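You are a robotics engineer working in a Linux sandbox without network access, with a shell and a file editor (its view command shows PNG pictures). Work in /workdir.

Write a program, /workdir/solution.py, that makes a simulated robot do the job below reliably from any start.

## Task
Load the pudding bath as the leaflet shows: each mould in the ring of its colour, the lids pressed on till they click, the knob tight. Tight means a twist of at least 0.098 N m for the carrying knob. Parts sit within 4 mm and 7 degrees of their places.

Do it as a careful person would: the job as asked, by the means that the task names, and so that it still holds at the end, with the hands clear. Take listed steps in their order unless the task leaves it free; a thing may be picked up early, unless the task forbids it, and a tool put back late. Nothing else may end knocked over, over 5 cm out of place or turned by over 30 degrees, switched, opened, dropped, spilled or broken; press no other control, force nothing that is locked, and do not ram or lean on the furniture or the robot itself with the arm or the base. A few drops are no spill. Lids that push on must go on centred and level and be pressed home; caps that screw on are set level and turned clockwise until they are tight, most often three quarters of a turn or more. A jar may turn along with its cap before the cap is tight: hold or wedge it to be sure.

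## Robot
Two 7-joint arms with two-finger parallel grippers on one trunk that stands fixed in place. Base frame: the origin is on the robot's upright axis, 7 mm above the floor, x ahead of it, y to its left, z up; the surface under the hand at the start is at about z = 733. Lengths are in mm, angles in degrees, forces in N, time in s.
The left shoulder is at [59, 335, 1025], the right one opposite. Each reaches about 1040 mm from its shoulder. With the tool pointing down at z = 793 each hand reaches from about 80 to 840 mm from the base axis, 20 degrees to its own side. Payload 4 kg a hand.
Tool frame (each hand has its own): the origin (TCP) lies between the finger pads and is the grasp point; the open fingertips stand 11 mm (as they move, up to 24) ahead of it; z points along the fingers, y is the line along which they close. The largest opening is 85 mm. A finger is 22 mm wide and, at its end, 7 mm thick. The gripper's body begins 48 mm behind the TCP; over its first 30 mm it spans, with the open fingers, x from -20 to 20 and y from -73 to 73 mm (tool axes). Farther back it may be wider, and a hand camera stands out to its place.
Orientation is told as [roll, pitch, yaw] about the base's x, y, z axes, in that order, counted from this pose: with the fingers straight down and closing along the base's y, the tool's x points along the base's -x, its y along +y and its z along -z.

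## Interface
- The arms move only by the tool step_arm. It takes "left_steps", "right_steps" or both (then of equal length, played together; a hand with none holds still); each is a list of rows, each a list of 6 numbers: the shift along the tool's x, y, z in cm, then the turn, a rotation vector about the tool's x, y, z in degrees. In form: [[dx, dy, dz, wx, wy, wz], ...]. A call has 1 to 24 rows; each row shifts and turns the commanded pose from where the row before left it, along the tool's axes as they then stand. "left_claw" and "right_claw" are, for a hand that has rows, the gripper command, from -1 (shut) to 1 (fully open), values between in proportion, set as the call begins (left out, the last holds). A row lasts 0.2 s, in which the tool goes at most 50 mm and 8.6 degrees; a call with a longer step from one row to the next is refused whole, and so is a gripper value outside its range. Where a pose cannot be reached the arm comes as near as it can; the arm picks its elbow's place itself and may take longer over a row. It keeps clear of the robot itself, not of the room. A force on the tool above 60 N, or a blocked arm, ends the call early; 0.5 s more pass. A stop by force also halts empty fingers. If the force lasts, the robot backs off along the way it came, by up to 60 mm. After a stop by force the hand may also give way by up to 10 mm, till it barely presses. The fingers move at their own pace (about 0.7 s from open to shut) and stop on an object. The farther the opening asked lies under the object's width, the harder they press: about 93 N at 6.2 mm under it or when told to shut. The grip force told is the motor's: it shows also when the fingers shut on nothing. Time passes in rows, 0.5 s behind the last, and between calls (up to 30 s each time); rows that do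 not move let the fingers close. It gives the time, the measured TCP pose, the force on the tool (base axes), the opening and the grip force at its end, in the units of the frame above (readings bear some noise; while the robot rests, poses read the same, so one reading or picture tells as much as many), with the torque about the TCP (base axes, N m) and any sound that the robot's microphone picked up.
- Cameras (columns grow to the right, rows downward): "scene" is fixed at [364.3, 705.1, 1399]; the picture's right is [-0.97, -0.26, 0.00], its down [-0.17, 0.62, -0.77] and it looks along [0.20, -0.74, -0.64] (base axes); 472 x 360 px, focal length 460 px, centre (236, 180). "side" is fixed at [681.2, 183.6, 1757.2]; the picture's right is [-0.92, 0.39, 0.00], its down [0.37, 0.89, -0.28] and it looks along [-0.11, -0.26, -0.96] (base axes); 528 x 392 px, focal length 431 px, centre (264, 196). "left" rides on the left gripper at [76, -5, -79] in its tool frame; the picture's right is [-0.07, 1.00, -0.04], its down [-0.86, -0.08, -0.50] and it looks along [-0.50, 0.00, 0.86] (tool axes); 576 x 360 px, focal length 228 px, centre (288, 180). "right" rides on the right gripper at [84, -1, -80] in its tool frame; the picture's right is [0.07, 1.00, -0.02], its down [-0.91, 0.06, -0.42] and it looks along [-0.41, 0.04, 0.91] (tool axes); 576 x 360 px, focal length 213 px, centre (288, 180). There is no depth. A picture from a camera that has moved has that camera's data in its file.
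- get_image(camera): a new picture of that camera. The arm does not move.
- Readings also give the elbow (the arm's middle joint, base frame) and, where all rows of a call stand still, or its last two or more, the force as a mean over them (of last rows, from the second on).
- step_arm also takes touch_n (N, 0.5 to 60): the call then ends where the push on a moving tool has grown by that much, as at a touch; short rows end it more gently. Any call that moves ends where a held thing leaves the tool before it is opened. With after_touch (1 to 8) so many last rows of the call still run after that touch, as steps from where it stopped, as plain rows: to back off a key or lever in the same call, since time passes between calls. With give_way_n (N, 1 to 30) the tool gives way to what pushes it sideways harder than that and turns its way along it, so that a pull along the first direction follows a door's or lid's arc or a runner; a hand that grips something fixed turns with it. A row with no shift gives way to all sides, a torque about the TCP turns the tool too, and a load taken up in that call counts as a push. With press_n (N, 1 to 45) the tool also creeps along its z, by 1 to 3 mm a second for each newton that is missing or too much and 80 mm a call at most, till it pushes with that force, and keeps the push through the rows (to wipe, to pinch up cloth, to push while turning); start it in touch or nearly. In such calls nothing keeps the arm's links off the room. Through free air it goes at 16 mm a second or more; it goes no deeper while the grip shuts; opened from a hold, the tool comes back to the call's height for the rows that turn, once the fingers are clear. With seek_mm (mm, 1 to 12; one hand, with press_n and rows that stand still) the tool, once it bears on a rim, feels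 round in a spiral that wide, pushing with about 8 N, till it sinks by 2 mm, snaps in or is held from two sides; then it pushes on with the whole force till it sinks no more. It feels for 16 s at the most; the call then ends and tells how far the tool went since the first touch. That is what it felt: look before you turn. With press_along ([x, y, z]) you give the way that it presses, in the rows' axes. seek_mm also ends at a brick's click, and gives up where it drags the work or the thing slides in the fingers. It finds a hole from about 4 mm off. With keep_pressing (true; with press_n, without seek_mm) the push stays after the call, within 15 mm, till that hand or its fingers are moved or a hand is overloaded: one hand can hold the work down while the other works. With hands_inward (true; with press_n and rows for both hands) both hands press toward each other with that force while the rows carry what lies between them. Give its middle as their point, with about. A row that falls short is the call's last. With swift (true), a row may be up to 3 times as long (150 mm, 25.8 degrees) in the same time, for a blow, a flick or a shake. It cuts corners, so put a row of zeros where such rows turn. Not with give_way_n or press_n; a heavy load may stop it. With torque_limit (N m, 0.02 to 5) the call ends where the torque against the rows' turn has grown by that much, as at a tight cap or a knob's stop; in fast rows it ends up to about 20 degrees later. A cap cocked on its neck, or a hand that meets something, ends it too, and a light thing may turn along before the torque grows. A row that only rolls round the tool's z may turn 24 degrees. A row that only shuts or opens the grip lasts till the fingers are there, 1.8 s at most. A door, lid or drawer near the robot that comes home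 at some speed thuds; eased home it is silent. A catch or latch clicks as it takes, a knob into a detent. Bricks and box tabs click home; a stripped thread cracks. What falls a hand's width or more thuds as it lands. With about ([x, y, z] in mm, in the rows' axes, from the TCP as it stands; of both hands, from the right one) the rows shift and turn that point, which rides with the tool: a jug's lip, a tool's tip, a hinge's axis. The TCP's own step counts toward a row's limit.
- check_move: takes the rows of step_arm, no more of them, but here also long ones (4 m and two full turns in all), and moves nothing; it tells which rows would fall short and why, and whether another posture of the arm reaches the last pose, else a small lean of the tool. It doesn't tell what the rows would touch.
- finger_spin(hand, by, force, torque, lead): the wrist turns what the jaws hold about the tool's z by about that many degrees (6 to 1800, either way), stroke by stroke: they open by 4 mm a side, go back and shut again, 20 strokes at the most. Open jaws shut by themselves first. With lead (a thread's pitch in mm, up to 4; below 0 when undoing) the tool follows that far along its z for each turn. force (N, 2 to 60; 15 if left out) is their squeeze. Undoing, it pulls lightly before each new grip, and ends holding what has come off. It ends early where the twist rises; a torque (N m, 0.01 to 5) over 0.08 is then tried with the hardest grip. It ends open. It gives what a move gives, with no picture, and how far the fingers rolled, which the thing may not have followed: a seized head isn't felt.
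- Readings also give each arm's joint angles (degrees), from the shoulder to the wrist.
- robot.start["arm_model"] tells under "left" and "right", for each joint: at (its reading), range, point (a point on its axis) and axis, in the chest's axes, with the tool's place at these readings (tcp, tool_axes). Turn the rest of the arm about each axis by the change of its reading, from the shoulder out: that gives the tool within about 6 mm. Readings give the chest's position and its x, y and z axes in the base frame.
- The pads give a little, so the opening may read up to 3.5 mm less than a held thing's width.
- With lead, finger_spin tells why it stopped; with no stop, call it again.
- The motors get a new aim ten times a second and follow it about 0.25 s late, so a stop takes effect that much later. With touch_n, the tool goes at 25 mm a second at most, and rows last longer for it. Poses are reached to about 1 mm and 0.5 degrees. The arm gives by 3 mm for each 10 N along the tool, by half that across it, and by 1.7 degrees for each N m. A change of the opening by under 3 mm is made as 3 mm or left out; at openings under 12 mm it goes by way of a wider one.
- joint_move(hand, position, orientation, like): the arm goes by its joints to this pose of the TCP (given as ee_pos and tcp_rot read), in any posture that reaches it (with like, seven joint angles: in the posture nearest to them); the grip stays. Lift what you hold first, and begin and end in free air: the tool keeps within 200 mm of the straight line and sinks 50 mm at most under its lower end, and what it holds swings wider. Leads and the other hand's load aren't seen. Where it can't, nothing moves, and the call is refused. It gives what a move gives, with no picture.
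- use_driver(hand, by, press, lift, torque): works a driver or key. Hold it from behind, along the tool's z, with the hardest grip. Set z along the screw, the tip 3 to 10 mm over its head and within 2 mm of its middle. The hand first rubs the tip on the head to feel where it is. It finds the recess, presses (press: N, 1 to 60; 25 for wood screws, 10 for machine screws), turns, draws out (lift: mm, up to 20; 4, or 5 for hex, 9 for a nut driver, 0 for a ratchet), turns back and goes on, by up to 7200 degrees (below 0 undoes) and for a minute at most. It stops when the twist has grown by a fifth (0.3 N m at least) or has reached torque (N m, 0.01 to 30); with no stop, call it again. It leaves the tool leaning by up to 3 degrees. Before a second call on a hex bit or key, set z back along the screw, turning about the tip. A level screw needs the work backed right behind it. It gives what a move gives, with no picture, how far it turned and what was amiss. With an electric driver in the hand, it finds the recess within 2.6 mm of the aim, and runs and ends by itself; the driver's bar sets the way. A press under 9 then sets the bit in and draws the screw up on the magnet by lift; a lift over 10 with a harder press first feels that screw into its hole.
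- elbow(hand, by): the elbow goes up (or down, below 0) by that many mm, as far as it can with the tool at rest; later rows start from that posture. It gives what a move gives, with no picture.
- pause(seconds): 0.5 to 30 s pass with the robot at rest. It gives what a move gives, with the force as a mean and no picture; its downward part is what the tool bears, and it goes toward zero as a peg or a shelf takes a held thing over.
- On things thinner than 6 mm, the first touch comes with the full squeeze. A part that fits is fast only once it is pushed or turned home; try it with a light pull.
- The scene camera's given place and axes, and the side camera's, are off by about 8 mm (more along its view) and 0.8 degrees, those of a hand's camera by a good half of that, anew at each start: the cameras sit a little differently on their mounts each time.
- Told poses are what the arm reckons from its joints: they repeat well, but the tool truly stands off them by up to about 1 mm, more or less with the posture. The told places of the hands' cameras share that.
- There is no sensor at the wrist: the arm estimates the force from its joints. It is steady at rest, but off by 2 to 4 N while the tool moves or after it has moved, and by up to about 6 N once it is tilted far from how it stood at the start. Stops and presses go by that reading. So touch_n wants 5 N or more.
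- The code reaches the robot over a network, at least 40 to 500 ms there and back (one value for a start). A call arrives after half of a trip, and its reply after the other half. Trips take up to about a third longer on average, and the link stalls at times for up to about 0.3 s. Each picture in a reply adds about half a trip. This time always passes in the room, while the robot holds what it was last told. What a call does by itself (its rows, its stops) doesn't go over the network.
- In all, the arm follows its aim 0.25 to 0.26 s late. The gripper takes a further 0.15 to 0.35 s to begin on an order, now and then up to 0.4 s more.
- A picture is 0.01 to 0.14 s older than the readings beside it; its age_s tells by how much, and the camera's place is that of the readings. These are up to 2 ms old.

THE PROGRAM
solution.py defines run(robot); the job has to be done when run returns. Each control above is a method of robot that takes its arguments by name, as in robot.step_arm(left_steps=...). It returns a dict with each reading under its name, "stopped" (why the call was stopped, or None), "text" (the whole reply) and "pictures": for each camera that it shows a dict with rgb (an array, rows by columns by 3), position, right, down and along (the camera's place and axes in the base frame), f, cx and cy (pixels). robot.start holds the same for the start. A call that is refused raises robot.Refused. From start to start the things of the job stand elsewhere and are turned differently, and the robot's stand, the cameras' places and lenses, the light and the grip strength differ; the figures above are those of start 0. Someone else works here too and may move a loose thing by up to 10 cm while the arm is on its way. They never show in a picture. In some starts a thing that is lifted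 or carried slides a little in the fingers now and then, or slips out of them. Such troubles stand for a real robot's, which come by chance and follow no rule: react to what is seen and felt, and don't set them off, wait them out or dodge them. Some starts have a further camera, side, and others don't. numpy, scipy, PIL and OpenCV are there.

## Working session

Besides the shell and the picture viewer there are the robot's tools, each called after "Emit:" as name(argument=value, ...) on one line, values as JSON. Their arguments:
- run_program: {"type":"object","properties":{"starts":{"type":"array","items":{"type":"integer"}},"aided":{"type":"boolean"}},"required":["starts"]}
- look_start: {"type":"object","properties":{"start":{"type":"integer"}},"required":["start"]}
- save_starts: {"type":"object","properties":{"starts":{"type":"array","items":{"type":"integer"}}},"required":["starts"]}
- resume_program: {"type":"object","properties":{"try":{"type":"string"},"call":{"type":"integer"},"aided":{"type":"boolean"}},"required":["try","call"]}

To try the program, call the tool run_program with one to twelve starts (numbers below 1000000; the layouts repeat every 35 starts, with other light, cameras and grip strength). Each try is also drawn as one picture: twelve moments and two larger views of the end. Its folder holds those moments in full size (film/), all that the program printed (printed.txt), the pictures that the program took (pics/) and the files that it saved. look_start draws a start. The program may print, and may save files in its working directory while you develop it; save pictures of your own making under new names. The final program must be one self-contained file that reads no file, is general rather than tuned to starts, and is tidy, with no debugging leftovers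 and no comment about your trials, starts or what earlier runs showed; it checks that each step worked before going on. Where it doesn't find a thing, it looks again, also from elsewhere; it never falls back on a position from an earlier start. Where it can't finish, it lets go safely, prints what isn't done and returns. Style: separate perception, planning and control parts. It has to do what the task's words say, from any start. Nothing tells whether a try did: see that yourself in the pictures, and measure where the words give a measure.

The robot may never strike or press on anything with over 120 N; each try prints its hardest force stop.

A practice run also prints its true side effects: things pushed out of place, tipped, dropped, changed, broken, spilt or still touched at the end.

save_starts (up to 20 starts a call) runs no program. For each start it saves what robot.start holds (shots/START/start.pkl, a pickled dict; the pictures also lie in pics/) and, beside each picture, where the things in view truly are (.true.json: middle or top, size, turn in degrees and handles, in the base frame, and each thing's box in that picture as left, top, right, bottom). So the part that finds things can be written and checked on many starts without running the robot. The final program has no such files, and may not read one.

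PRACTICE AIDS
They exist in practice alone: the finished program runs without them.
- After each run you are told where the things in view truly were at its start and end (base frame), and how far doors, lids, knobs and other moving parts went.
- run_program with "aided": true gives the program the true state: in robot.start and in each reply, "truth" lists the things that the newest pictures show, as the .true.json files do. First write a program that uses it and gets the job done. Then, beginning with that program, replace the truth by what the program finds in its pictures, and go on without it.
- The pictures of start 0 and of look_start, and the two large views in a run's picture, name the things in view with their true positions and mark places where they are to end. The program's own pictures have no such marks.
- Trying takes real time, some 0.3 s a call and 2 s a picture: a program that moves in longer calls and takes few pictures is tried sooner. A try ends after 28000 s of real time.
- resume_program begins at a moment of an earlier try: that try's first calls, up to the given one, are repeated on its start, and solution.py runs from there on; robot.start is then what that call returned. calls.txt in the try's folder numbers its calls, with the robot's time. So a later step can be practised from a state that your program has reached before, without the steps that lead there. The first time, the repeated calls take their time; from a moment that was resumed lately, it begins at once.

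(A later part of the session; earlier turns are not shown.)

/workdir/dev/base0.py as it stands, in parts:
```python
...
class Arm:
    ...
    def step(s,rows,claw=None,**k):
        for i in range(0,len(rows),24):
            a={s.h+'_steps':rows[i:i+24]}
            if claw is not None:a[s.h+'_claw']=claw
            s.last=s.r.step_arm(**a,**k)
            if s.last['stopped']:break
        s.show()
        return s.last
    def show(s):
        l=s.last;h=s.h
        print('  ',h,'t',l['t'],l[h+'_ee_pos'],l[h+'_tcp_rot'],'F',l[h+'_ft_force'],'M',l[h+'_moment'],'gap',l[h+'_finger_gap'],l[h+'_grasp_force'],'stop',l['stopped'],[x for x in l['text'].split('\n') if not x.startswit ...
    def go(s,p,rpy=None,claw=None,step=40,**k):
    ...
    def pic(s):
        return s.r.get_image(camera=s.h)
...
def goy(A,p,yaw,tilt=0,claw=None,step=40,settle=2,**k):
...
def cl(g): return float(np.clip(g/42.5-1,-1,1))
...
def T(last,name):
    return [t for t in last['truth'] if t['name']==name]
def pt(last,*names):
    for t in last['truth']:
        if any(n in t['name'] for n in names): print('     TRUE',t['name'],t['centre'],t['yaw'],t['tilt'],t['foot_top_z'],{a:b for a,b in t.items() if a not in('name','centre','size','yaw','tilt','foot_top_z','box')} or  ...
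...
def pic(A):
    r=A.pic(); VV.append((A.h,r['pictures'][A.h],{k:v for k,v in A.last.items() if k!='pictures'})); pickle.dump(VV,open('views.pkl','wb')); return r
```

Emit:
run_program(starts=[0], aided=true)

```text
start 0: the program ran to its end; ended at 122 s after 100 calls; force stops 0; side effects: none; picture: runs/005_start0/film.png
truly, at the start (base frame, mm): black iron pan middle [628.0, 10.0, 752.0], turned -79.0 degrees; mould rack middle [752.0, -40.0, 778.0], turned 95.0 degrees; red pudding mould middle [581.0, -268.0, 756.0], turned -68.0 degrees; yellow pudding mould middle [433.0, -20.0, 756.0], turned -83.0 degrees; green pudding mould middle [399.0, 92.0, 756.0], turned 169.0 degrees; blue pudding mould middle [509.0, 135.0, 756.0], turned -50.0 degrees; mould lid middle [527.0, 289.0, 745.0], turned -3.0 degrees; mould lid middle [657.0, 248.0, 745.0], turned 160.0 degrees; mould lid middle [540.0, -86.0, 745.0], turned 82.0 degrees; mould lid middle [511.0, -168.0, 745.0], turned 150.0 degrees; carrying knob middle [806.0, -259.0, 746.0], turned -172.0 degrees; lime pick middle [635.0, -331.0, 768.0], turned -57.0 degrees; lime pick middle [587.0, -363.0, 768.0], turned -57.0 degrees; lime pick middle [682.0, -300.0, 768.0], turned -57.0 degrees; tasting spoon middle [616.0, -407.0, 781.0], turned -57.0 degrees; tasting spoon middle [664.0, -376.0, 781.0], turned -57.0 degrees
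truly, at the end (base frame, mm): black iron pan middle [628.0, 10.0, 752.0], turned -79.0 degrees; mould rack middle [628.0, 9.0, 784.0], turned 102.0 degrees; red pudding mould middle [652.0, -99.0, 768.0], turned -87.0 degrees; yellow pudding mould middle [639.0, -36.0, 768.0], turned -83.0 degrees; green pudding mould middle [619.0, 54.0, 768.0], turned 169.0 degrees; blue pudding mould middle [605.0, 117.0, 768.0], turned -51.0 degrees; mould lid middle [527.0, 289.0, 745.0], turned -3.0 degrees; mould lid middle [657.0, 248.0, 745.0], turned 160.0 degrees; mould lid middle [540.0, -86.0, 745.0], turned 82.0 degrees; mould lid middle [511.0, -168.0, 745.0], turned 150.0 degrees; carrying knob middle [806.0, -259.0, 746.0], turned -172.0 degrees; lime pick middle [682.0, -300.0, 768.0], turned -57.0 degrees; lime pick middle [635.0, -331.0, 768.0], turned -57.0 degrees; tasting spoon middle [712.0, -344.0, 781.0], turned -57.0 degrees; leaflet middle [907.0, 18.0, 859.0], turned -86.0 degrees; spoon caddy middle [648.0, -351.0, 743.0], turned -57.0 degrees
, 0.09] gap 60.3 0.0 stop None []
     TRUE mould rack [628.0, 9.0, 784.0] 102.0 0 [738.0, 829.0] 
     TRUE yellow pudding mould [639.0, -36.0, 768.0] -83.0 0 [745.0, 792.0] 
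goy [ 581. -268.  860.] -60 0 0.5529411764705883 {}
   right t 104.7 [580.2, -267.1, 860.4] [-0.3, -0.3, -60.3] F [-0.5, 0.2, -0.4] M [-0.18, 0.0, 0.12] gap 66.3 0.0 stop None []
goy [ 581. -268.  785.] -60 0 None {}
   right t 107.4 [580.3, -268.8, 785.5] [-0.1, 0.0, -59.8] F [-0.6, -0.5, 2.2] M [0.05, -0.16, 0.1] gap 66.3 0.0 stop None []
   right t 108.6 [580.5, -268.8, 785.9] [0.0, 0.0, -59.8] F [-0.4, -0.1, 2.3] M [0.06, -0.13, 0.09] gap 48.0 17.5 stop None []
     TRUE red pudding mould [581.0, -268.0, 756.0] -68.0 0 [733.0, 780.0] 
goy [ 581. -268.  850.] -60 0 None {}
   right t 111.1 [580.5, -267.4, 849.9] [0.0, 0.0, -59.8] F [-0.8, -0.5, -2.5] M [0.1, 0.01, 0.05] gap 48.0 17.1 stop None []
     TRUE red pudding mould [581.0, -267.0, 820.0] -68.0 0 [797.0, 844.0] 
goy [650.9 -98.9 850. ] -79 0 None {}
   right t 113.7 [651.4, -98.7, 850.3] [0.1, 0.1, -79.3] F [0.5, -1.1, -0.8] M [0.04, 0.03, 0.11] gap 48.0 17.6 stop None []
     TRUE red pudding mould [652.0, -98.0, 821.0] -88.0 0 [797.0, 844.0] 
goy [650.9 -98.9 820. ] -79 0 None {}
   right t 115.6 [651.8, -99.5, 819.8] [0.0, 0.1, -78.9] F [0.2, 0.8, 1.1] M [-0.07, 0.04, 0.12] gap 48.0 17.8 stop None []
     TRUE red pudding mould [652.0, -99.0, 791.0] -87.0 0 [767.0, 814.0] 
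goy [650.9 -98.9 780. ] -79 0 None {'touch_n': 6}
   right t 117.9 [650.8, -99.0, 797.8] [-0.1, 0.1, -78.9] F [-0.3, 0.3, 1.9] M [-0.28, 0.13, 0.16] gap 48.0 17.5 stop stopped in row 8 (right hand): the force on the tool changed by as much as was asked; the commanded pose now lies on the row's line, as far along as the tool got ["stopped in row 8 (right hand): the force on the tool changed by as much as was asked; the commanded pose now lies on the row's line, as far along as the tool got"]
     TRUE red pudding mould [652.0, -99.0, 768.0] -87.0 0 [745.0, 792.0] 
   right t 119.4 [650.8, -99.0, 797.9] [0.0, 0.1, -78.9] F [0.0, 0.5, 1.4] M [-0.27, 0.14, 0.16] gap 60.0 0.1 stop None []
     TRUE red pudding mould [652.0, -99.0, 768.0] -87.0 0 [745.0, 792.0] 
goy [650.9 -98.9 880. ] -79 0 None {}
   right t 121.5 [650.8, -98.9, 879.5] [0.0, 0.1, -78.9] F [0.6, 0.3, -0.2] M [-0.01, 0.1, 0.24] gap 60.0 0.1 stop None []
     TRUE mould rack [628.0, 9.0, 784.0] 102.0 0 [738.0, 829.0] 
     TRUE red pudding mould [652.0, -99.0, 768.0] -87.0 0 [745.0, 792.0]
```

```bash
cd /workdir; D=$(ls -d runs/* | tail -1); echo $D; cut -c1-260 $D/printed.txt | sed 's/ None {}//; s/ stop None \[\]//'; tail -3 $D/calls.txt
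```

```text
runs/005_start0
goy [450. 400. 950.] 90 0
   left t 3.4 [450.3, 400.3, 950.2] [0.0, 0.1, 90.2] F [-1.4, 0.2, -1.5] M [0.06, -0.29, 0.05] gap 85.2 0.0
goy [752. -40. 890.] -160 12 0.05882352941176472 {}
   right t 8.5 [751.6, -39.7, 890.1] [-0.1, 12.0, -160.1] F [-1.9, 0.5, -1.7] M [-0.17, -0.22, 0.08] gap 45.3 0.0
goy [752. -40. 800.] -160 12
   right t 11.6 [752.9, -39.6, 800.2] [0.0, 12.0, -160.1] F [0.1, -0.6, 0.2] M [0.19, 0.06, 0.09] gap 45.3 0.0
   right t 13.2 [752.8, -39.4, 800.4] [-0.1, 12.1, -160.1] F [-0.3, -1.0, 0.4] M [0.21, 0.03, 0.09] gap 14.7 62.0
     TRUE mould rack [752.0, -41.0, 778.0] 95.0 0 [733.0, 824.0] 
goy [752. -40. 850.] -160 12
   right t 15.2 [751.8, -40.2, 849.0] [-0.1, 12.0, -160.1] F [0.3, 0.1, -3.4] M [-0.04, -0.04, 0.18] gap 14.7 61.7
     TRUE mould rack [751.0, -42.0, 827.0] 95.0 0 [782.0, 873.0] 
goy [628.  10. 850.] -154 12
   right t 17.7 [627.6, 9.2, 849.9] [0.3, 11.7, -153.8] F [0.6, 0.5, -2.2] M [-0.05, 0.11, 0.18] gap 14.7 62.2
     TRUE mould rack [627.0, 8.0, 828.0] 102.0 0 [781.0, 875.0] 
goy [628.  10. 795.] -154 12 None {'touch_n': 6}
   right t 21.2 [628.8, 9.9, 805.9] [-0.1, 12.0, -153.8] F [-0.7, 1.4, -0.1] M [0.12, 0.04, 0.15] gap 14.7 61.9 stop stopped in row 14 (right hand): the force on the tool changed by as much as was asked; the commanded pose now lies on the row's line, as far al
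     TRUE black iron pan [628.0, 10.0, 752.0] -79.0 0 [733.0, 770.0] 
     TRUE mould rack [628.0, 9.0, 784.0] 102.0 0 [738.0, 829.0] 
   right t 22.4 [628.7, 9.9, 805.9] [-0.1, 12.0, -153.8] F [-0.8, 0.6, -0.2] M [0.12, -0.05, 0.2] gap 14.7 62.0
   right t 23.6 [628.7, 9.9, 805.9] [-0.1, 12.0, -153.8] F [-1.0, 1.3, 0.3] M [-0.55, -0.11, 0.03] gap 14.7 62.6
   right t 24.8 [628.7, 9.9, 806.0] [-0.1, 12.0, -153.8] F [-0.2, 1.4, -0.3] M [-0.27, -0.01, 0.13] gap 44.7 0.0
     TRUE black iron pan [628.0, 10.0, 752.0] -79.0 0 [733.0, 770.0] 
     TRUE mould rack [628.0, 9.0, 784.0] 102.0 0 [738.0, 829.0] 
goy [628.  10. 900.] -154 12
   right t 26.4 [627.1, 9.7, 900.4] [-0.1, 12.0, -153.8] F [-0.1, 0.2, -1.0] M [-0.01, 0.03, 0.01] gap 44.7 0.1
     TRUE black iron pan [628.0, 10.0, 752.0] -79.0 0 [733.0, 770.0] 
     TRUE mould rack [628.0, 9.0, 784.0] 102.0 0 [738.0, 829.0] 
goy [ 450. -400.  950.] -90 0
   right t 29.8 [447.5, -399.4, 949.6] [0.2, -0.1, -90.4] F [0.4, 1.2, -0.6] M [-0.32, 0.03, 0.15] gap 44.7 0.0
goy [509. 135. 860.] 101 0 0.5529411764705883 {}
   left t 32.4 [508.9, 134.7, 859.9] [0.1, -0.2, 100.7] F [-0.9, 1.7, 0.8] M [-0.16, -0.19, 0.0] gap 66.3 0.1
goy [509. 135. 785.] 101 0
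   left t 35.0 [508.8, 134.9, 785.0] [0.1, -0.2, 101.2] F [-0.6, -0.2, -0.3] M [0.09, -0.24, -0.03] gap 66.3 0.1
   left t 36.3 [508.8, 135.0, 785.1] [0.0, 0.4, 101.2] F [-0.3, 0.2, -1.0] M [0.05, -0.19, -0.05] gap 48.0 10.1
     TRUE blue pudding mould [509.0, 135.0, 756.0] -50.0 0 [733.0, 780.0] 
goy [509. 135. 850.] 101 0
   left t 38.7 [508.5, 134.5, 849.6] [0.0, -0.1, 101.2] F [-1.7, 1.6, -1.8] M [-0.17, -0.23, -0.08] gap 48.0 10.4
     TRUE blue pudding mould [508.0, 135.0, 821.0] -50.0 0 [797.0, 845.0] 
goy [605.1 116.9 850. ] 101 0
   left t 40.5 [604.8, 116.6, 850.3] [0.0, -0.1, 101.2] F [-1.0, -0.1, 0.3] M [0.04, -0.26, 0.04] gap 48.0 9.7
     TRUE blue pudding mould [605.0, 117.0, 821.0] -50.0 0 [798.0, 845.0] 
goy [605.1 116.9 820. ] 101 0
   left t 42.4 [605.7, 117.2, 819.5] [0.0, -0.1, 100.7] F [-1.2, 0.2, -0.7] M [0.04, -0.33, 0.06] gap 48.0 10.6
     TRUE blue pudding mould [606.0, 118.0, 791.0] -51.0 0 [767.0, 814.0] 
goy [605.1 116.9 780. ] 101 0 None {'touch_n': 6}
   left t 44.7 [605.5, 116.6, 797.4] [0.0, -0.1, 100.7] F [-0.3, 1.9, -0.5] M [-0.22, -0.17, 0.07] gap 48.0 10.5 stop stopped in row 8 (left hand): the force on the tool changed by as much as was asked; the commanded pose now lies on the row's line, as far alo
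     TRUE blue pudding mould [605.0, 117.0, 768.0] -51.0 0 [745.0, 792.0] 
   left t 45.9 [605.5, 116.6, 797.4] [-0.1, -0.1, 100.7] F [-0.5, 2.0, -0.9] M [-0.21, -0.13, 0.06] gap 60.3 0.2
     TRUE blue pudding mould [605.0, 117.0, 768.0] -51.0 0 [745.0, 792.0] 
goy [605.1 116.9 880. ] 101 0
   left t 47.9 [604.8, 117.6, 879.9] [0.0, -0.1, 101.1] F [-0.5, 0.5, 0.6] M [0.11, -0.08, 0.0] gap 60.3 0.0
     TRUE mould rack [628.0, 9.0, 784.0] 102.0 0 [738.0, 829.0] 
     TRUE blue pudding mould [605.0, 117.0, 768.0] -51.0 0 [745.0, 792.0] 
goy [399.  92. 860.] 281 0 0.5529411764705883 {}
   left t 54.5 [399.0, 90.8, 860.7] [0.1, -0.1, -78.6] F [0.2, -0.3, -0.1] M [0.14, -0.12, 0.03] gap 66.3 0.0
goy [399.  92. 785.] 281 0
   left t 57.1 [398.7, 92.5, 784.5] [0.0, 0.1, -79.1] F [0.4, 1.2, 0.9] M [-0.11, -0.1, 0.04] gap 66.3 0.1
   left t 59.1 [398.7, 92.5, 784.8] [0.0, 0.1, -79.1] F [0.4, 1.2, 0.9] M [-0.11, -0.11, 0.04] gap 48.3 35.8
     TRUE green pudding mould [399.0, 92.0, 756.0] 169.0 0 [733.0, 780.0] 
goy [399.  92. 850.] 281 0
   left t 61.5 [398.8, 91.7, 849.5] [0.0, 0.1, -79.1] F [-0.6, 0.5, -1.2] M [-0.03, -0.21, 0.06] gap 48.3 35.1
     TRUE green pudding mould [399.0, 91.0, 821.0] 169.0 0 [797.0, 844.0] 
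goy [618.3  54.7 850. ] 281 0
   left t 64.4 [618.4, 54.5, 850.3] [0.0, -0.3, -79.1] F [-1.4, 2.0, -0.8] M [-0.25, -0.24, 0.08] gap 48.3 35.4
     TRUE green pudding mould [619.0, 53.0, 822.0] 169.0 0 [798.0, 845.0] 
goy [618.3  54.7 820. ] 281 0
   left t 66.2 [618.5, 54.3, 819.5] [-0.1, 0.2, -79.1] F [-0.6, 1.0, -0.6] M [-0.04, -0.08, 0.01] gap 48.3 35.7
     TRUE green pudding mould [619.0, 54.0, 791.0] 169.0 0 [767.0, 814.0] 
goy [618.3  54.7 780. ] 281 0 None {'touch_n': 6}
   left t 68.5 [618.7, 54.9, 797.1] [-0.1, -0.2, -78.6] F [-1.2, 1.1, 0.9] M [0.03, -0.23, 0.08] gap 48.3 35.1 stop stopped in row 8 (left hand): the force on the tool changed by as much as was asked; the commanded pose now lies on the row's line, as far along
     TRUE green pudding mould [619.0, 54.0, 768.0] 169.0 0 [745.0, 792.0] 
   left t 69.9 [618.7, 54.9, 797.1] [-0.1, -0.2, -78.7] F [-1.2, 1.1, 0.9] M [0.0, -0.22, 0.09] gap 60.0 0.0
     TRUE green pudding mould [619.0, 54.0, 768.0] 169.0 0 [745.0, 792.0] 
goy [618.3  54.7 880. ] 281 0
   left t 71.9 [617.9, 54.2, 879.8] [0.0, 0.2, -79.1] F [-1.0, 0.2, -0.4] M [-0.04, -0.24, 0.04] gap 60.0 0.0
     TRUE mould rack [628.0, 9.0, 784.0] 102.0 0 [738.0, 829.0] 
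     TRUE green pudding mould [619.0, 54.0, 768.0] 169.0 0 [745.0, 792.0] 
goy [450. 400. 950.] 180 0
   left t 75.6 [450.3, 400.8, 949.6] [0.2, 0.0, 179.8] F [-2.4, 0.7, 1.0] M [-0.1, -0.45, 0.01] gap 60.0 0.1
goy [433. -20. 860.] -259 0 0.5529411764705883 {}
   right t 80.9 [433.1, -19.9, 859.5] [-0.1, -0.2, 101.1] F [0.5, -1.0, 0.5] M [0.15, -0.04, 0.12] gap 65.7 0.1
goy [433. -20. 785.] -259 0
   right t 83.6 [433.0, -20.2, 785.1] [0.1, -0.1, 101.1] F [-0.6, 1.0, 0.3] M [-0.28, -0.1, 0.2] gap 65.7 0.1
   right t 85.0 [433.0, -20.1, 785.4] [0.0, 0.4, 101.1] F [-0.6, 0.4, 0.4] M [-0.24, -0.12, 0.13] gap 48.3 24.7
     TRUE yellow pudding mould [434.0, -20.0, 756.0] -83.0 0 [733.0, 780.0] 
goy [433. -20. 850.] -259 0
   right t 87.5 [433.5, -19.8, 849.9] [0.2, -0.1, 101.1] F [0.0, -0.8, -2.6] M [0.11, 0.05, 0.15] gap 48.3 24.3
     TRUE yellow pudding mould [434.0, -20.0, 821.0] -83.0 0 [797.0, 845.0] 
goy [637.7 -36.7 850. ] -259 0
   right t 90.3 [637.2, -38.1, 849.1] [-0.2, -0.1, 100.6] F [-0.9, -1.0, -1.8] M [0.0, -0.18, 0.16] gap 48.3 24.0
     TRUE yellow pudding mould [638.0, -38.0, 820.0] -84.0 0 [797.0, 844.0] 
goy [637.7 -36.7 820. ] -259 0
   right t 92.0 [638.3, -36.8, 820.1] [0.2, -0.1, 101.1] F [-1.5, -0.8, -0.1] M [0.05, -0.09, 0.2] gap 48.3 25.0
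     TRUE yellow pudding mould [639.0, -37.0, 791.0] -83.0 0 [768.0, 815.0] 
goy [637.7 -36.7 780. ] -259 0 None {'touch_n': 6}
   right t 94.5 [637.5, -36.2, 797.3] [-0.1, -0.1, 101.1] F [-0.4, -0.9, 0.4] M [0.02, 0.12, 0.19] gap 48.3 24.5 stop stopped in row 9 (right hand): the force on the tool changed by as much as was asked; the commanded pose now lies on the row's line, as far al
     TRUE yellow pudding mould [639.0, -36.0, 768.0] -83.0 0 [745.0, 792.0] 
   right t 95.8 [637.5, -36.2, 797.3] [-0.2, -0.1, 101.1] F [-0.3, -0.9, -0.2] M [0.05, 0.06, 0.21] gap 60.3 0.1
     TRUE yellow pudding mould [639.0, -36.0, 768.0] -83.0 0 [745.0, 792.0] 
goy [637.7 -36.7 880. ] -259 0
   right t 97.9 [638.2, -37.0, 879.6] [0.0, -0.1, 101.1] F [-0.3, -0.5, -1.3] M [-0.04, 0.0, 0.09] gap 60.3 0.0
     TRUE mould rack [628.0, 9.0, 784.0] 102.0 0 [738.0, 829.0] 
     TRUE yellow pudding mould [639.0, -36.0, 768.0] -83.0 0 [745.0, 792.0] 
goy [ 581. -268.  860.] -60 0 0.5529411764705883 {}
   right t 104.7 [580.2, -267.1, 860.4] [-0.3, -0.3, -60.3] F [-0.5, 0.2, -0.4] M [-0.18, 0.0, 0.12] gap 66.3 0.0
goy [ 581. -268.  785.] -60 0
   right t 107.4 [580.3, -268.8, 785.5] [-0.1, 0.0, -59.8] F [-0.6, -0.5, 2.2] M [0.05, -0.16, 0.1] gap 66.3 0.0
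   right t 108.6 [580.5, -268.8, 785.9] [0.0, 0.0, -59.8] F [-0.4, -0.1, 2.3] M [0.06, -0.13, 0.09] gap 48.0 17.5
     TRUE red pudding mould [581.0, -268.0, 756.0] -68.0 0 [733.0, 780.0] 
goy [ 581. -268.  850.] -60 0
   right t 111.1 [580.5, -267.4, 849.9] [0.0, 0.0, -59.8] F [-0.8, -0.5, -2.5] M [0.1, 0.01, 0.05] gap 48.0 17.1
     TRUE red pudding mould [581.0, -267.0, 820.0] -68.0 0 [797.0, 844.0] 
goy [650.9 -98.9 850. ] -79 0
   right t 113.7 [651.4, -98.7, 850.3] [0.1, 0.1, -79.3] F [0.5, -1.1, -0.8] M [0.04, 0.03, 0.11] gap 48.0 17.6
     TRUE red pudding mould [652.0, -98.0, 821.0] -88.0 0 [797.0, 844.0] 
goy [650.9 -98.9 820. ] -79 0
   right t 115.6 [651.8, -99.5, 819.8] [0.0, 0.1, -78.9] F [0.2, 0.8, 1.1] M [-0.07, 0.04, 0.12] gap 48.0 17.8
     TRUE red pudding mould [652.0, -99.0, 791.0] -87.0 0 [767.0, 814.0] 
goy [650.9 -98.9 780. ] -79 0 None {'touch_n': 6}
   right t 117.9 [650.8, -99.0, 797.8] [-0.1, 0.1, -78.9] F [-0.3, 0.3, 1.9] M [-0.28, 0.13, 0.16] gap 48.0 17.5 stop stopped in row 8 (right hand): the force on the tool changed by as much as was asked; the commanded pose now lies on the row's line, as far al
     TRUE red pudding mould [652.0, -99.0, 768.0] -87.0 0 [745.0, 792.0] 
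   right t 119.4 [650.8, -99.0, 797.9] [0.0, 0.1, -78.9] F [0.0, 0.5, 1.4] M [-0.27, 0.14, 0.16] gap 60.0 0.1
     TRUE red pudding mould [652.0, -99.0, 768.0] -87.0 0 [745.0, 792.0] 
goy [650.9 -98.9 880. ] -79 0
   right t 121.5 [650.8, -98.9, 879.5] [0.0, 0.1, -78.9] F [0.6, 0.3, -0.2] M [-0.01, 0.1, 0.24] gap 60.0 0.1
     TRUE mould rack [628.0, 9.0, 784.0] 102.0 0 [738.0, 829.0] 
     TRUE red pudding mould [652.0, -99.0, 768.0] -87.0 0 [745.0, 792.0] 
98 119.5 s get_image
99 121.5 s step_arm
100 121.5 s get_image
```

```bash
cd /workdir; cat >> dev/base0.py <<'E'
_log=open('log.txt','w')
def print(*a):
    t=' '.join(map(str,a)).replace(' None {}','').replace(' stop None','').replace("; the commanded pose now lies on the row's line, as far along as the tool got",'')
    _log.write(t+'\n');_log.flush()
E
sed -i "s/,'stop',l\['stopped'\],/,/" dev/base0.py
cat dev/base0.py > solution.py; cat >> solution.py <<'E'
def run(robot):
    L=Arm(robot,'left');R=Arm(robot,'right')
    print([t for t in robot.start['truth'] if 'leaf' in t['name']])
    for k,(A,m,q,yaw) in enumerate(((R,[511,-168],[651.5,-99],-79),(R,[540,-86],[638.5,-36],-259),(L,[657,248],[605,117],101),(L,[527,289],[619,54],281))):
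        if k==2: goy(R,[450,-400,950],-180)
        goy(A,[*m,850],yaw,0,cl(35));pic(A)
        goy(A,[*m,767],yaw,0,step=10);pic(A)
        A.step(Z,cl(8));pic(A)
        goy(A,[*m,860],yaw,0,step=20)
        goy(A,[*q,860],yaw,0,step=25);pic(A)
        if k==2: q=[q[0]+2.5,q[1]]
        goy(A,[*q,835],yaw,0,step=10);pic(A)
        goy(A,[*q,810],yaw,0,step=2,touch_n=5);pt(pic(A),'lid');robot.get_image(camera='scene')
        if k==0:
            A.step(Z*8,press_n=40)
        elif k==1:
            A.step(Z,cl(30));pt(pic(A),'lid')
            goy(A,[*q,850],yaw,0,step=20);A.step(Z,cl(3));pic(A)
            goy(A,[*q,820],yaw,0,step=2,touch_n=5)
            for i in range(8): A.step([[0,0,.2,0,0,0]]+Z*2)
        else:
            for i in range(8): A.step([[0,0,.2,0,0,0]]+Z*2)
        pt(pic(A),'lid')
        A.step(Z,cl(30))
        goy(A,[*q,880],yaw,0,step=20);pt(pic(A),'lid')
E
```

```text
(no output)
```

Emit:
resume_program(try="005_start0", call=100, aided=true)

```text
start 0: the program ran to its end; ended at 250 s after 106 calls; force stops 0; side effects: none; picture: runs/006_start0/film.png
truly, at the start (base frame, mm): black iron pan middle [628.0, 10.0, 752.0], turned -79.0 degrees; mould rack middle [752.0, -40.0, 778.0], turned 95.0 degrees; red pudding mould middle [581.0, -268.0, 756.0], turned -68.0 degrees; yellow pudding mould middle [433.0, -20.0, 756.0], turned -83.0 degrees; green pudding mould middle [399.0, 92.0, 756.0], turned 169.0 degrees; blue pudding mould middle [509.0, 135.0, 756.0], turned -50.0 degrees; mould lid middle [527.0, 289.0, 745.0], turned -3.0 degrees; mould lid middle [657.0, 248.0, 745.0], turned 160.0 degrees; mould lid middle [540.0, -86.0, 745.0], turned 82.0 degrees; mould lid middle [511.0, -168.0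, 745.0], turned 150.0 degrees; carrying knob middle [806.0, -259.0, 746.0], turned -172.0 degrees; lime pick middle [635.0, -331.0, 768.0], turned -57.0 degrees; lime pick middle [587.0, -363.0, 768.0], turned -57.0 degrees; lime pick middle [682.0, -300.0, 768.0], turned -57.0 degrees; tasting spoon middle [616.0, -407.0, 781.0], turned -57.0 degrees; tasting spoon middle [664.0, -376.0, 781.0], turned -57.0 degrees
truly, at the end (base frame, mm): black iron pan middle [628.0, 10.0, 752.0], turned -79.0 degrees; mould rack middle [630.0, 9.0, 784.0], turned 102.0 degrees; red pudding mould middle [652.0, -99.0, 768.0], turned -87.0 degrees; yellow pudding mould middle [641.0, -36.0, 768.0], turned -83.0 degrees; green pudding mould middle [621.0, 54.0, 768.0], turned 169.0 degrees; blue pudding mould middle [608.0, 117.0, 768.0], turned -50.0 degrees; mould lid middle [621.0, 54.0, 798.0], turned -3.0 degrees; mould lid middle [737.0, 259.0, 745.0], turned 160.0 degrees; mould lid middle [641.0, -36.0, 798.0], turned 82.0 degrees; mould lid middle [652.0, -99.0, 798.0], turned 150.0 degrees; carrying knob middle [806.0, -259.0, 746.0], turned -172.0 degrees; lime pick middle [587.0, -363.0, 768.0], turned -57.0 degrees; orange pudding pot middle [514.0, -510.0, 757.0], turned -81.0 degrees; tasting spoon middle [616.0, -407.0, 781.0], turned -57.0 degrees; lime pick middle [635.0, -331.0, 768.0], turned -57.0 degrees; tasting spoon middle [664.0, -376.0, 781.0], turned -57.0 degrees
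```

```bash
cd /workdir; D=$(ls -d runs/* | tail -1); echo $D; grep -v "733.0, 757" $D/log.txt | sed -E 's/ M \[[^]]*\]//' | cut -c1-330 ; tail -1 $D/calls.txt
```

```text
runs/006_start0
[{'name': 'leaflet', 'centre': [907.0, 18.0, 859.0], 'size': [398.0, 183.0, 252.0], 'yaw': -86.0, 'tilt': 0, 'foot_top_z': [733.0, 984.0]}]
goy [ 511. -168.  850.] -79 0 -0.17647058823529416 {}
   right t 123.3 [510.8, -168.2, 851.3] [0.0, 0.1, -78.9] F [0.1, 1.1, -0.8] gap 35.1 0.1 []
goy [ 511. -168.  767.] -79 0
   right t 126.2 [510.7, -167.9, 766.1] [-0.2, -0.2, -79.2] F [-0.1, 0.8, 0.3] gap 35.1 0.0 []
   right t 128.3 [510.8, -167.9, 766.4] [-0.2, -0.2, -79.2] F [0.0, 0.6, 0.5] gap 15.3 92.4 []
goy [ 511. -168.  860.] -79 0
   right t 130.3 [510.2, -168.0, 859.9] [0.1, -0.3, -79.2] F [0.4, 0.1, -1.4] gap 15.3 93.1 []
goy [651.5 -99.  860. ] -79 0
   right t 132.7 [652.2, -99.1, 859.6] [0.2, 0.4, -78.7] F [-1.4, -0.1, 0.4] gap 15.3 93.1 []
goy [651.5 -99.  835. ] -79 0
   right t 134.3 [651.5, -98.9, 835.1] [-0.2, -0.2, -79.0] F [-0.2, 0.9, 0.3] gap 15.3 92.8 []
goy [651.5 -99.  810. ] -79 0 None {'touch_n': 5}
   right t 137.1 [651.2, -98.3, 821.0] [-0.2, -0.2, -79.0] F [-0.6, 1.0, 2.0] gap 15.3 92.4 ["stopped in row 10 (right hand): the force on the tool changed by as much as was asked"]
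     TRUE mould lid [652.0, -98.0, 800.0] 150.0 0 [787.0, 812.0] 
   right t 139.4 [652.0, -98.3, 819.8] [-0.1, -0.2, -79.0] F [-11.2, -4.9, 39.7] gap 15.3 92.7 ['heard: snap']
     TRUE mould lid [653.0, -98.0, 798.0] 150.0 0 [786.0, 811.0] 
   right t 141.7 [652.3, -98.3, 819.8] [-0.2, -0.2, -79.0] F [-0.4, 0.6, 1.2] gap 30.0 0.0 []
goy [651.5 -99.  880. ] -79 0
   right t 143.5 [650.2, -100.0, 852.6] [0.3, 0.3, -79.0] F [-1.5, 0.6, -2.2] gap 30.0 0.1 []
     TRUE mould lid [652.0, -99.0, 798.0] 150.0 0 [786.0, 811.0] 
goy [540. -86. 850.] -259 0 -0.17647058823529416 {}
   right t 150.0 [540.4, -85.1, 849.8] [0.0, -0.1, 100.7] F [0.3, 0.5, -0.4] gap 34.8 0.0 []
goy [540. -86. 767.] -259 0
   right t 152.9 [539.4, -86.5, 767.1] [0.1, -0.1, 101.2] F [0.2, -0.5, 1.5] gap 34.8 0.0 []
   right t 155.0 [539.7, -86.8, 767.4] [0.0, 0.2, 101.2] F [0.2, -0.4, 0.7] gap 15.3 74.7 []
goy [540. -86. 860.] -259 0
   right t 157.1 [540.1, -85.7, 859.9] [0.0, 0.2, 101.2] F [0.4, 0.1, -2.0] gap 15.3 74.8 []
goy [638.5 -36.  860. ] -259 0
   right t 159.0 [638.5, -36.9, 859.1] [0.1, -0.2, 100.7] F [-0.5, 0.1, -0.5] gap 15.3 74.7 []
goy [638.5 -36.  835. ] -259 0
   right t 160.7 [638.6, -35.4, 835.4] [0.2, -0.2, 101.2] F [-0.1, 0.6, 0.8] gap 15.3 75.0 []
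goy [638.5 -36.  810. ] -259 0 None {'touch_n': 5}
   right t 162.9 [639.1, -35.8, 825.2] [-0.4, -0.2, 101.2] F [1.5, 0.5, 1.8] gap 15.3 74.6 ["stopped in row 8 (right hand): the force on the tool changed by as much as was asked"]
     TRUE mould lid [640.0, -35.0, 803.0] 82.0 1 [790.0, 816.0] 
     TRUE mould lid [652.0, -99.0, 798.0] 150.0 0 [786.0, 811.0] 
   right t 164.3 [639.1, -35.8, 825.2] [-0.4, -0.2, 101.2] F [1.6, 0.7, 1.5] gap 30.0 0.2 []
     TRUE mould lid [640.0, -36.0, 800.0] 82.0 0 [787.0, 812.0] 
     TRUE mould lid [652.0, -99.0, 798.0] 150.0 0 [786.0, 811.0] 
goy [638.5 -36.  850. ] -259 0
   right t 165.7 [638.3, -35.8, 850.4] [0.1, 0.3, 100.7] F [-0.2, -0.1, -0.7] gap 30.0 0.1 []
   right t 166.9 [638.3, -35.8, 850.3] [0.1, 0.3, 100.7] F [-0.3, -0.2, -0.6] gap 3.9 0.5 []
goy [638.5 -36.  820. ] -259 0 None {'touch_n': 5}
   right t 169.5 [638.5, -35.5, 835.5] [0.1, 0.3, 100.7] F [-0.2, -0.1, 0.7] gap 2.1 1.0 ["stopped in row 10 (right hand): the force on the tool changed by as much as was asked"]
   right t 171.3 [638.3, -35.9, 835.2] [-0.2, 0.1, 100.7] F [-0.4, 0.0, 3.6] gap 0.0 27.2 []
   right t 172.9 [638.6, -35.7, 835.1] [0.0, 0.0, 100.7] F [-0.4, 0.0, 6.1] gap 0.0 82.7 []
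   right t 174.1 [639.0, -35.5, 835.0] [0.0, 0.0, 100.7] F [-2.0, -0.9, 8.6] gap 0.0 82.5 []
   right t 175.2 [638.8, -35.4, 834.8] [-0.1, 0.0, 100.7] F [-1.5, -0.9, 10.0] gap 0.0 83.4 []
   right t 176.4 [639.0, -35.4, 834.8] [-0.1, 0.0, 100.7] F [-2.1, -1.2, 12.6] gap 0.0 83.0 []
   right t 177.5 [638.8, -35.9, 833.8] [-0.1, 0.0, 100.7] F [-3.5, -1.8, 15.5] gap 0.0 82.8 ['heard: snap']
   right t 178.7 [638.9, -35.9, 833.8] [-0.2, -0.1, 100.8] F [-3.6, -2.1, 15.5] gap 0.0 82.3 []
   right t 179.8 [639.2, -36.0, 833.8] [-0.2, -0.1, 100.8] F [-5.1, -2.3, 18.9] gap 0.0 82.8 []
     TRUE mould lid [641.0, -36.0, 798.0] 82.0 1 [786.0, 811.0] 
     TRUE mould lid [652.0, -99.0, 798.0] 150.0 0 [786.0, 811.0] 
   right t 181.8 [639.0, -36.4, 833.9] [0.1, 0.0, 100.8] F [-0.9, 0.8, -0.9] gap 30.0 0.1 []
goy [638.5 -36.  880. ] -259 0
   right t 183.4 [637.5, -35.4, 865.7] [0.0, 0.0, 101.3] F [-0.4, 0.7, -0.7] gap 30.0 0.2 []
     TRUE mould lid [640.0, -36.0, 798.0] 82.0 0 [786.0, 811.0] 
     TRUE mould lid [652.0, -99.0, 798.0] 150.0 0 [786.0, 811.0] 
goy [ 450. -400.  950.] -180 0
   right t 186.7 [448.3, -399.1, 950.5] [0.0, -0.1, 179.7] F [0.3, -1.0, -1.0] gap 30.0 0.1 []
goy [657. 248. 850.] 101 0 -0.17647058823529416 {}
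   left t 189.8 [657.3, 248.2, 848.9] [0.3, -0.2, 101.0] F [-0.6, 0.9, -1.2] gap 34.8 0.1 []
goy [657. 248. 767.] 101 0
   left t 192.7 [657.0, 248.5, 767.4] [-0.2, 0.3, 101.1] F [-0.5, -0.2, 1.0] gap 34.8 0.1 []
   left t 194.1 [657.1, 248.5, 767.5] [-0.2, 0.3, 101.1] F [-0.5, -0.2, 0.9] gap 8.1 0.0 []
goy [657. 248. 860.] 101 0
   left t 196.2 [657.3, 247.2, 860.2] [-0.2, -0.3, 101.1] F [0.2, -0.3, -2.5] gap 8.1 0.0 []
goy [605. 117. 860.] 101 0
   left t 198.3 [604.5, 117.7, 860.4] [0.3, 0.3, 100.9] F [-1.2, 0.8, 0.0] gap 8.1 0.0 []
goy [607.5 117.  835. ] 101 0
   left t 200.0 [607.9, 116.6, 834.6] [-0.1, -0.2, 100.9] F [-0.7, 0.5, 0.6] gap 8.1 0.1 []
goy [607.5 117.  810. ] 101 0 None {'touch_n': 5}
   left t 203.0 [607.6, 116.7, 816.2] [-0.1, -0.2, 100.9] F [-2.7, -0.7, 0.6] gap 8.1 0.1 ["stopped in row 12 (left hand): the force on the tool changed by as much as was asked"]
     TRUE mould lid [640.0, -36.0, 798.0] 82.0 0 [786.0, 811.0] 
     TRUE mould lid [652.0, -99.0, 798.0] 150.0 0 [786.0, 811.0] 
   left t 204.3 [607.9, 116.4, 816.1] [-0.1, -0.1, 100.9] F [-2.8, -0.9, 3.1] gap 8.1 0.3 []
   left t 205.5 [608.7, 116.3, 815.9] [-0.2, -0.1, 100.9] F [-3.2, -0.6, 5.9] gap 8.1 0.3 []
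   left t 206.6 [608.7, 116.3, 815.8] [-0.3, 0.0, 100.9] F [-3.3, -0.6, 8.6] gap 8.1 0.0 []
   left t 207.8 [609.0, 116.2, 815.8] [-0.4, 0.0, 100.9] F [-4.0, -0.2, 11.6] gap 8.1 0.6 []
   left t 208.9 [609.6, 115.7, 815.8] [-0.4, 0.0, 100.9] F [-4.8, 0.1, 14.5] gap 8.1 0.3 []
   left t 210.1 [609.8, 115.7, 815.8] [-0.4, 0.0, 100.9] F [-5.6, 0.6, 16.3] gap 8.1 0.5 []
   left t 211.3 [609.9, 115.7, 815.7] [-0.4, 0.2, 100.9] F [-6.0, 1.7, 20.5] gap 8.1 0.6 []
   left t 212.4 [610.0, 115.7, 815.7] [-0.5, 0.2, 100.9] F [-6.6, 1.9, 22.0] gap 8.1 0.7 []
     TRUE mould lid [641.0, -36.0, 798.0] 82.0 0 [786.0, 811.0] 
     TRUE mould lid [652.0, -99.0, 798.0] 150.0 0 [786.0, 811.0] 
   left t 214.5 [609.8, 115.7, 816.1] [-0.4, 0.2, 100.9] F [-0.2, 0.0, -1.0] gap 30.0 0.1 []
goy [607.5 117.  880. ] 101 0
   left t 216.3 [606.1, 117.8, 864.3] [0.4, -0.2, 100.9] F [-0.1, 1.3, -0.1] gap 30.0 0.1 []
     TRUE mould lid [641.0, -36.0, 798.0] 82.0 0 [786.0, 811.0] 
     TRUE mould lid [652.0, -99.0, 798.0] 150.0 0 [786.0, 811.0] 
goy [527. 289. 850.] 281 0 -0.17647058823529416 {}
   left t 222.7 [526.0, 288.9, 849.4] [0.0, -0.1, -78.8] F [-0.6, 0.9, -0.1] gap 35.1 0.1 []
goy [527. 289. 767.] 281 0
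   left t 225.5 [527.0, 289.3, 766.4] [0.0, -0.1, -78.8] F [-1.3, 0.5, 0.7] gap 35.1 0.1 []
   left t 227.5 [527.1, 289.2, 766.6] [0.0, -0.1, -78.8] F [-1.3, 0.5, 0.7] gap 15.3 73.3 []
goy [527. 289. 860.] 281 0
   left t 229.5 [527.5, 289.0, 860.2] [0.2, -0.1, -79.3] F [1.0, 0.9, -0.3] gap 15.3 72.7 []
goy [619.  54. 860.] 281 0
   left t 232.7 [618.8, 53.5, 858.6] [-0.1, 0.2, -78.9] F [-2.4, 1.3, -0.6] gap 15.3 72.3 []
goy [619.  54. 835.] 281 0
   left t 234.3 [619.3, 54.3, 834.9] [-0.1, 0.2, -78.9] F [0.6, 1.2, 3.0] gap 15.3 72.2 []
goy [619.  54. 810.] 281 0 None {'touch_n': 5}
   left t 237.2 [620.1, 53.7, 821.5] [-0.1, 0.1, -78.9] F [-2.8, 0.1, 2.7] gap 15.3 71.8 ["stopped in row 11 (left hand): the force on the tool changed by as much as was asked"]
     TRUE mould lid [620.0, 54.0, 800.0] -3.0 0 [787.0, 812.0] 
     TRUE mould lid [641.0, -36.0, 798.0] 82.0 0 [786.0, 811.0] 
     TRUE mould lid [652.0, -99.0, 798.0] 150.0 0 [786.0, 811.0] 
   left t 238.5 [619.8, 54.4, 821.2] [0.0, -0.1, -79.3] F [-1.0, 0.4, 4.5] gap 15.3 72.1 []
   left t 239.7 [620.2, 54.2, 821.1] [0.1, -0.1, -79.3] F [-1.6, 0.7, 7.1] gap 15.3 71.7 []
   left t 240.8 [620.2, 53.9, 821.0] [0.1, -0.1, -79.3] F [-1.8, 1.4, 9.9] gap 15.3 72.6 []
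   left t 242.0 [620.2, 53.9, 820.9] [0.2, -0.2, -79.3] F [-2.3, 1.1, 12.5] gap 15.3 72.5 []
   left t 243.1 [620.0, 54.0, 820.1] [0.1, -0.2, -79.3] F [-2.7, 0.7, 14.4] gap 15.3 72.9 ['heard: snap']
   left t 244.3 [620.4, 53.8, 820.1] [0.0, -0.1, -79.3] F [-3.0, 0.3, 16.0] gap 15.3 73.3 []
   left t 245.4 [620.4, 53.8, 820.1] [0.0, -0.2, -79.3] F [-4.2, 0.9, 19.0] gap 15.3 72.7 []
   left t 246.6 [620.5, 53.8, 820.1] [0.1, -0.2, -79.3] F [-5.2, 1.4, 21.9] gap 15.3 73.0 []
     TRUE mould lid [621.0, 54.0, 798.0] -3.0 0 [786.0, 811.0] 
     TRUE mould lid [641.0, -36.0, 798.0] 82.0 0 [786.0, 811.0] 
     TRUE mould lid [652.0, -99.0, 798.0] 150.0 0 [786.0, 811.0] 
   left t 248.4 [621.1, 54.2, 820.1] [0.0, 0.0, -79.3] F [-0.2, -0.4, 0.6] gap 30.0 0.0 []
goy [619.  54. 880.] 281 0
   left t 249.9 [617.0, 53.9, 865.4] [0.0, -0.1, -78.8] F [0.6, -1.3, 0.1] gap 30.0 0.0 []
     TRUE mould lid [621.0, 54.0, 798.0] -3.0 0 [786.0, 811.0] 
     TRUE mould lid [641.0, -36.0, 798.0] 82.0 0 [786.0, 811.0] 
     TRUE mould lid [652.0, -99.0, 798.0] 150.0 0 [786.0, 811.0] 
206 250.0 s get_image
```

```bash
cd /workdir; cat dev/base0.py > solution.py; cat >> solution.py <<'E'
def run(robot):
    L=Arm(robot,'left');R=Arm(robot,'right');A=R
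    goy(L,[450,400,950],180)
    m=[806,-259]
    goy(A,[*m,850],-175,12,cl(50));r=pic(A);m=T(r,'carrying knob')[0]['centre'][:2]
    goy(A,[m[0]-3,m[1],767],-175,12,step=10);pic(A)
    A.step(Z,cl(24));pic(A)
    goy(A,[*m,870],-175,12,step=20);pt(pic(A),'knob')
    goy(A,[500,-170,870],-175,12,step=30)
    goy(A,[500,-170,780],-175,12,step=30)
    goy(A,[500,-170,760],-175,12,step=3,touch_n=5)
    A.step(Z,cl(50));
    goy(A,[500,-170,820],-175,0);r=pic(A);pt(r,'knob');m=T(r,'carrying knob')[0]['centre'][:2]
    goy(A,[*m,820],-80,0)
    goy(A,[*m,768],-80,0,step=10);pic(A)
    A.step(Z,cl(24));pic(A)
    goy(A,[*m,890],-80,0,step=20)
    goy(A,[630,9,890],-80,0,step=20);r=pic(A);pt(r,'knob','rack');q=T(r,'mould rack')[0]['centre'][:2]
    goy(A,[*q,870],-80,0,step=5);pt(pic(A),'knob')
    goy(A,[*q,845],-80,0,step=2,touch_n=5);pt(pic(A),'knob');robot.get_image(camera='scene')
    A.step(Z*4,press_n=6,seek_mm=3);pt(pic(A),'knob','rack')
    for i in range(3):
        A.last=robot.finger_spin(hand='right',by=720,force=20,torque=0.15,lead=1.5);A.show();pt(pic(A),'knob','rack','pan')
    goy(A,[*q,900],-80,0,step=10);pt(pic(A),'knob','rack','pan')
E
```

```text
(no output)
```

Emit:
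resume_program(try="006_start0", call=206, aided=true)

```text
start 0: the program ran to its end; ended at 493 s after 39 calls; force stops 0; side effects: none; picture: runs/007_start0/film.png
truly, at the start (base frame, mm): black iron pan middle [628.0, 10.0, 752.0], turned -79.0 degrees; mould rack middle [752.0, -40.0, 778.0], turned 95.0 degrees; red pudding mould middle [581.0, -268.0, 756.0], turned -68.0 degrees; yellow pudding mould middle [433.0, -20.0, 756.0], turned -83.0 degrees; green pudding mould middle [399.0, 92.0, 756.0], turned 169.0 degrees; blue pudding mould middle [509.0, 135.0, 756.0], turned -50.0 degrees; mould lid middle [527.0, 289.0, 745.0], turned -3.0 degrees; mould lid middle [657.0, 248.0, 745.0], turned 160.0 degrees; mould lid middle [540.0, -86.0, 745.0], turned 82.0 degrees; mould lid middle [511.0, -168.0, 745.0], turned 150.0 degrees; carrying knob middle [806.0, -259.0, 746.0], turned -172.0 degrees; lime pick middle [635.0, -331.0, 768.0], turned -57.0 degrees; lime pick middle [587.0, -363.0, 768.0], turned -57.0 degrees; lime pick middle [682.0, -300.0, 768.0], turned -57.0 degrees; tasting spoon middle [616.0, -407.0, 781.0], turned -57.0 degrees; tasting spoon middle [664.0, -376.0, 781.0], turned -57.0 degrees
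truly, at the end (base frame, mm): black iron pan middle [628.0, 10.0, 752.0], turned -79.0 degrees; mould rack middle [627.0, 9.0, 784.0], turned 102.0 degrees; red pudding mould middle [650.0, -99.0, 768.0], turned -87.0 degrees; yellow pudding mould middle [637.0, -36.0, 768.0], turned -84.0 degrees; green pudding mould middle [617.0, 56.0, 768.0], turned 170.0 degrees; blue pudding mould middle [604.0, 118.0, 768.0], turned -50.0 degrees; mould lid middle [617.0, 56.0, 798.0], turned -3.0 degrees; mould lid middle [737.0, 259.0, 745.0], turned 160.0 degrees; mould lid middle [637.0, -36.0, 798.0], turned 81.0 degrees; mould lid middle [650.0, -99.0, 798.0], turned 150.0 degrees; carrying knob middle [627.0, 9.0, 832.0], turned -174.0 degrees; leaflet middle [907.0, 18.0, 859.0], turned -86.0 degrees; lime pick middle [682.0, -300.0, 768.0], turned -57.0 degrees; lime pick middle [635.0, -331.0, 768.0], turned -57.0 degrees; tasting spoon middle [712.0, -344.0, 781.0], turned -57.0 degrees; spoon caddy middle [648.0, -351.0, 743.0], turned -57.0 degrees
```

```bash
cd /workdir; D=$(ls -d runs/* | tail -1); echo $D; tail -n +24 $D/log.txt | cut -c1-530 ; tail -16 $D/calls.txt
```

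```text
runs/007_start0
   right t 278.8 [503.3, -171.5, 768.0] [-0.3, -0.1, -80.2] F [1.2, 0.3, 1.6] M [-0.07, 0.19, 0.04] gap 50.4 0.1 []
   right t 280.8 [503.4, -171.5, 768.3] [-0.3, -0.1, -80.2] F [1.0, 0.5, 1.6] M [-0.09, 0.16, 0.04] gap 30.0 56.0 []
goy [ 503. -171.  890.] -80 0
   right t 283.3 [502.6, -170.6, 890.8] [0.3, -0.1, -79.8] F [-0.2, -0.8, -1.2] M [0.15, -0.18, 0.11] gap 30.0 56.0 []
goy [630.   9. 890.] -80 0
   right t 286.6 [630.5, 8.8, 888.7] [-0.2, -0.1, -79.8] F [-1.8, 0.9, -1.4] M [-0.24, -0.27, 0.09] gap 30.0 56.3 []
     TRUE mould rack [630.0, 9.0, 784.0] 102.0 0 [738.0, 829.0] 
     TRUE carrying knob [631.0, 10.0, 866.0] -172.0 0 [853.0, 879.0] 
goy [630.   9. 870.] -80 0
   right t 288.4 [630.1, 9.3, 870.0] [0.2, 0.4, -80.3] F [-0.3, 0.0, 0.0] M [-0.1, -0.11, 0.16] gap 30.0 56.0 []
     TRUE carrying knob [631.0, 10.0, 847.0] -172.0 1 [834.0, 861.0] 
goy [630.   9. 845.] -80 0 None {'touch_n': 5}
   right t 290.4 [630.0, 9.3, 864.0] [-0.3, 0.3, -80.3] F [-1.0, -0.2, 0.4] M [-0.15, 0.03, 0.13] gap 30.0 56.3 ["stopped in row 7 (right hand): the force on the tool changed by as much as was asked"]
     TRUE carrying knob [631.0, 10.0, 842.0] -172.0 0 [829.0, 855.0] 
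   right t 307.8 [629.4, 7.8, 861.4] [-0.2, 0.9, -81.0] F [0.7, 1.1, 3.9] M [-0.25, -0.19, 0.2] gap 30.0 55.8 ['the right tool went since the first touch: [-0.4, -1.3, -2.9]']
     TRUE mould rack [630.0, 9.0, 784.0] 102.0 0 [738.0, 829.0] 
     TRUE carrying knob [630.0, 9.0, 839.0] -173.0 0 [826.0, 852.0] 
   right t 361.3 [629.1, 10.5, 860.1] [0.9, -0.8, 99.9] F [0.1, -0.6, -2.0] M [0.04, -0.07, 0.04] gap 43.5 0.1 ['fingers rolled: 720.0', 'strokes: 5']
     TRUE black iron pan [628.0, 10.0, 752.0] -79.0 0 [733.0, 770.0] 
     TRUE mould rack [627.0, 11.0, 784.0] 102.0 0 [738.0, 829.0] 
     TRUE carrying knob [627.0, 11.0, 836.0] -173.0 0 [824.0, 849.0] 
   right t 424.6 [628.3, 10.0, 860.8] [0.9, -0.5, 100.1] F [-0.5, 0.1, -0.1] M [-0.01, -0.1, 0.19] gap 42.3 0.0 ['fingers rolled: 720.0', 'strokes: 5']
     TRUE black iron pan [628.0, 10.0, 752.0] -79.0 0 [733.0, 770.0] 
     TRUE mould rack [627.0, 11.0, 784.0] 102.0 0 [738.0, 829.0] 
     TRUE carrying knob [627.0, 11.0, 834.0] -173.0 0 [821.0, 847.0] 
   right t 486.6 [627.0, 8.4, 862.3] [-0.1, -0.3, 100.0] F [-0.6, -0.6, 0.1] M [-0.02, -0.07, 0.1] gap 42.0 0.1 ['fingers rolled: 720.0', 'strokes: 5']
     TRUE black iron pan [628.0, 10.0, 752.0] -79.0 0 [733.0, 770.0] 
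     TRUE mould rack [627.0, 9.0, 784.0] 102.0 0 [738.0, 829.0] 
     TRUE carrying knob [627.0, 9.0, 832.0] -174.0 0 [819.0, 845.0] 
goy [630.   9. 900.] -80 0
   right t 493.0 [630.1, 8.9, 900.6] [0.0, 0.4, -80.1] F [-0.1, 0.2, -0.2] M [-0.02, -0.01, 0.12] gap 42.0 0.0 []
     TRUE black iron pan [628.0, 10.0, 752.0] -79.0 0 [733.0, 770.0] 
     TRUE mould rack [627.0, 9.0, 784.0] 102.0 0 [738.0, 829.0] 
     TRUE carrying knob [627.0, 9.0, 832.0] -174.0 0 [819.0, 845.0] 
230 288.4 s step_arm
231 288.5 s get_image
232 290.4 s step_arm
233 290.5 s get_image
234 290.6 s get_image
235 307.8 s step_arm
236 307.8 s get_image
237 361.3 s finger_spin
238 361.3 s get_image
239 424.6 s finger_spin
240 424.6 s get_image
241 486.6 s finger_spin
242 486.7 s get_image
243 492.1 s step_arm
244 493.0 s step_arm
245 493.1 s get_image
```

```bash
cd /workdir; cat dev/base0.py > solution.py; cat >> solution.py <<'E'
def run(robot):
    L=Arm(robot,'left');R=Arm(robot,'right');A=R
    q=[627,9]
    goy(A,[*q,854],-80,0,step=10);pic(A)
    for i in range(2):
        A.last=robot.finger_spin(hand='right',by=720,force=20,torque=0.15,lead=1.25);A.show();pt(pic(A),'knob','rack','pan')
    goy(A,[*q,854],-150,0,step=10);pic(A)
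    A.step(Z,cl(23))
    for k in range(2):
        A.last=robot.pause(seconds=1);A.show()
    for i in range(10):
        A.step([[0,0,0,0,0,1.0]]+Z*3)
        if abs(A.last['right_moment'][2])>.45:break
    pt(pic(A),'knob','rack','pan')
    for k in range(3):
        A.last=robot.pause(seconds=1);A.show()
    A.step(Z,cl(45));
    for k in range(3):
        A.last=robot.pause(seconds=1);A.show()
    pt(pic(A),'knob','rack','pan')
E
```

```text
(no output)
```

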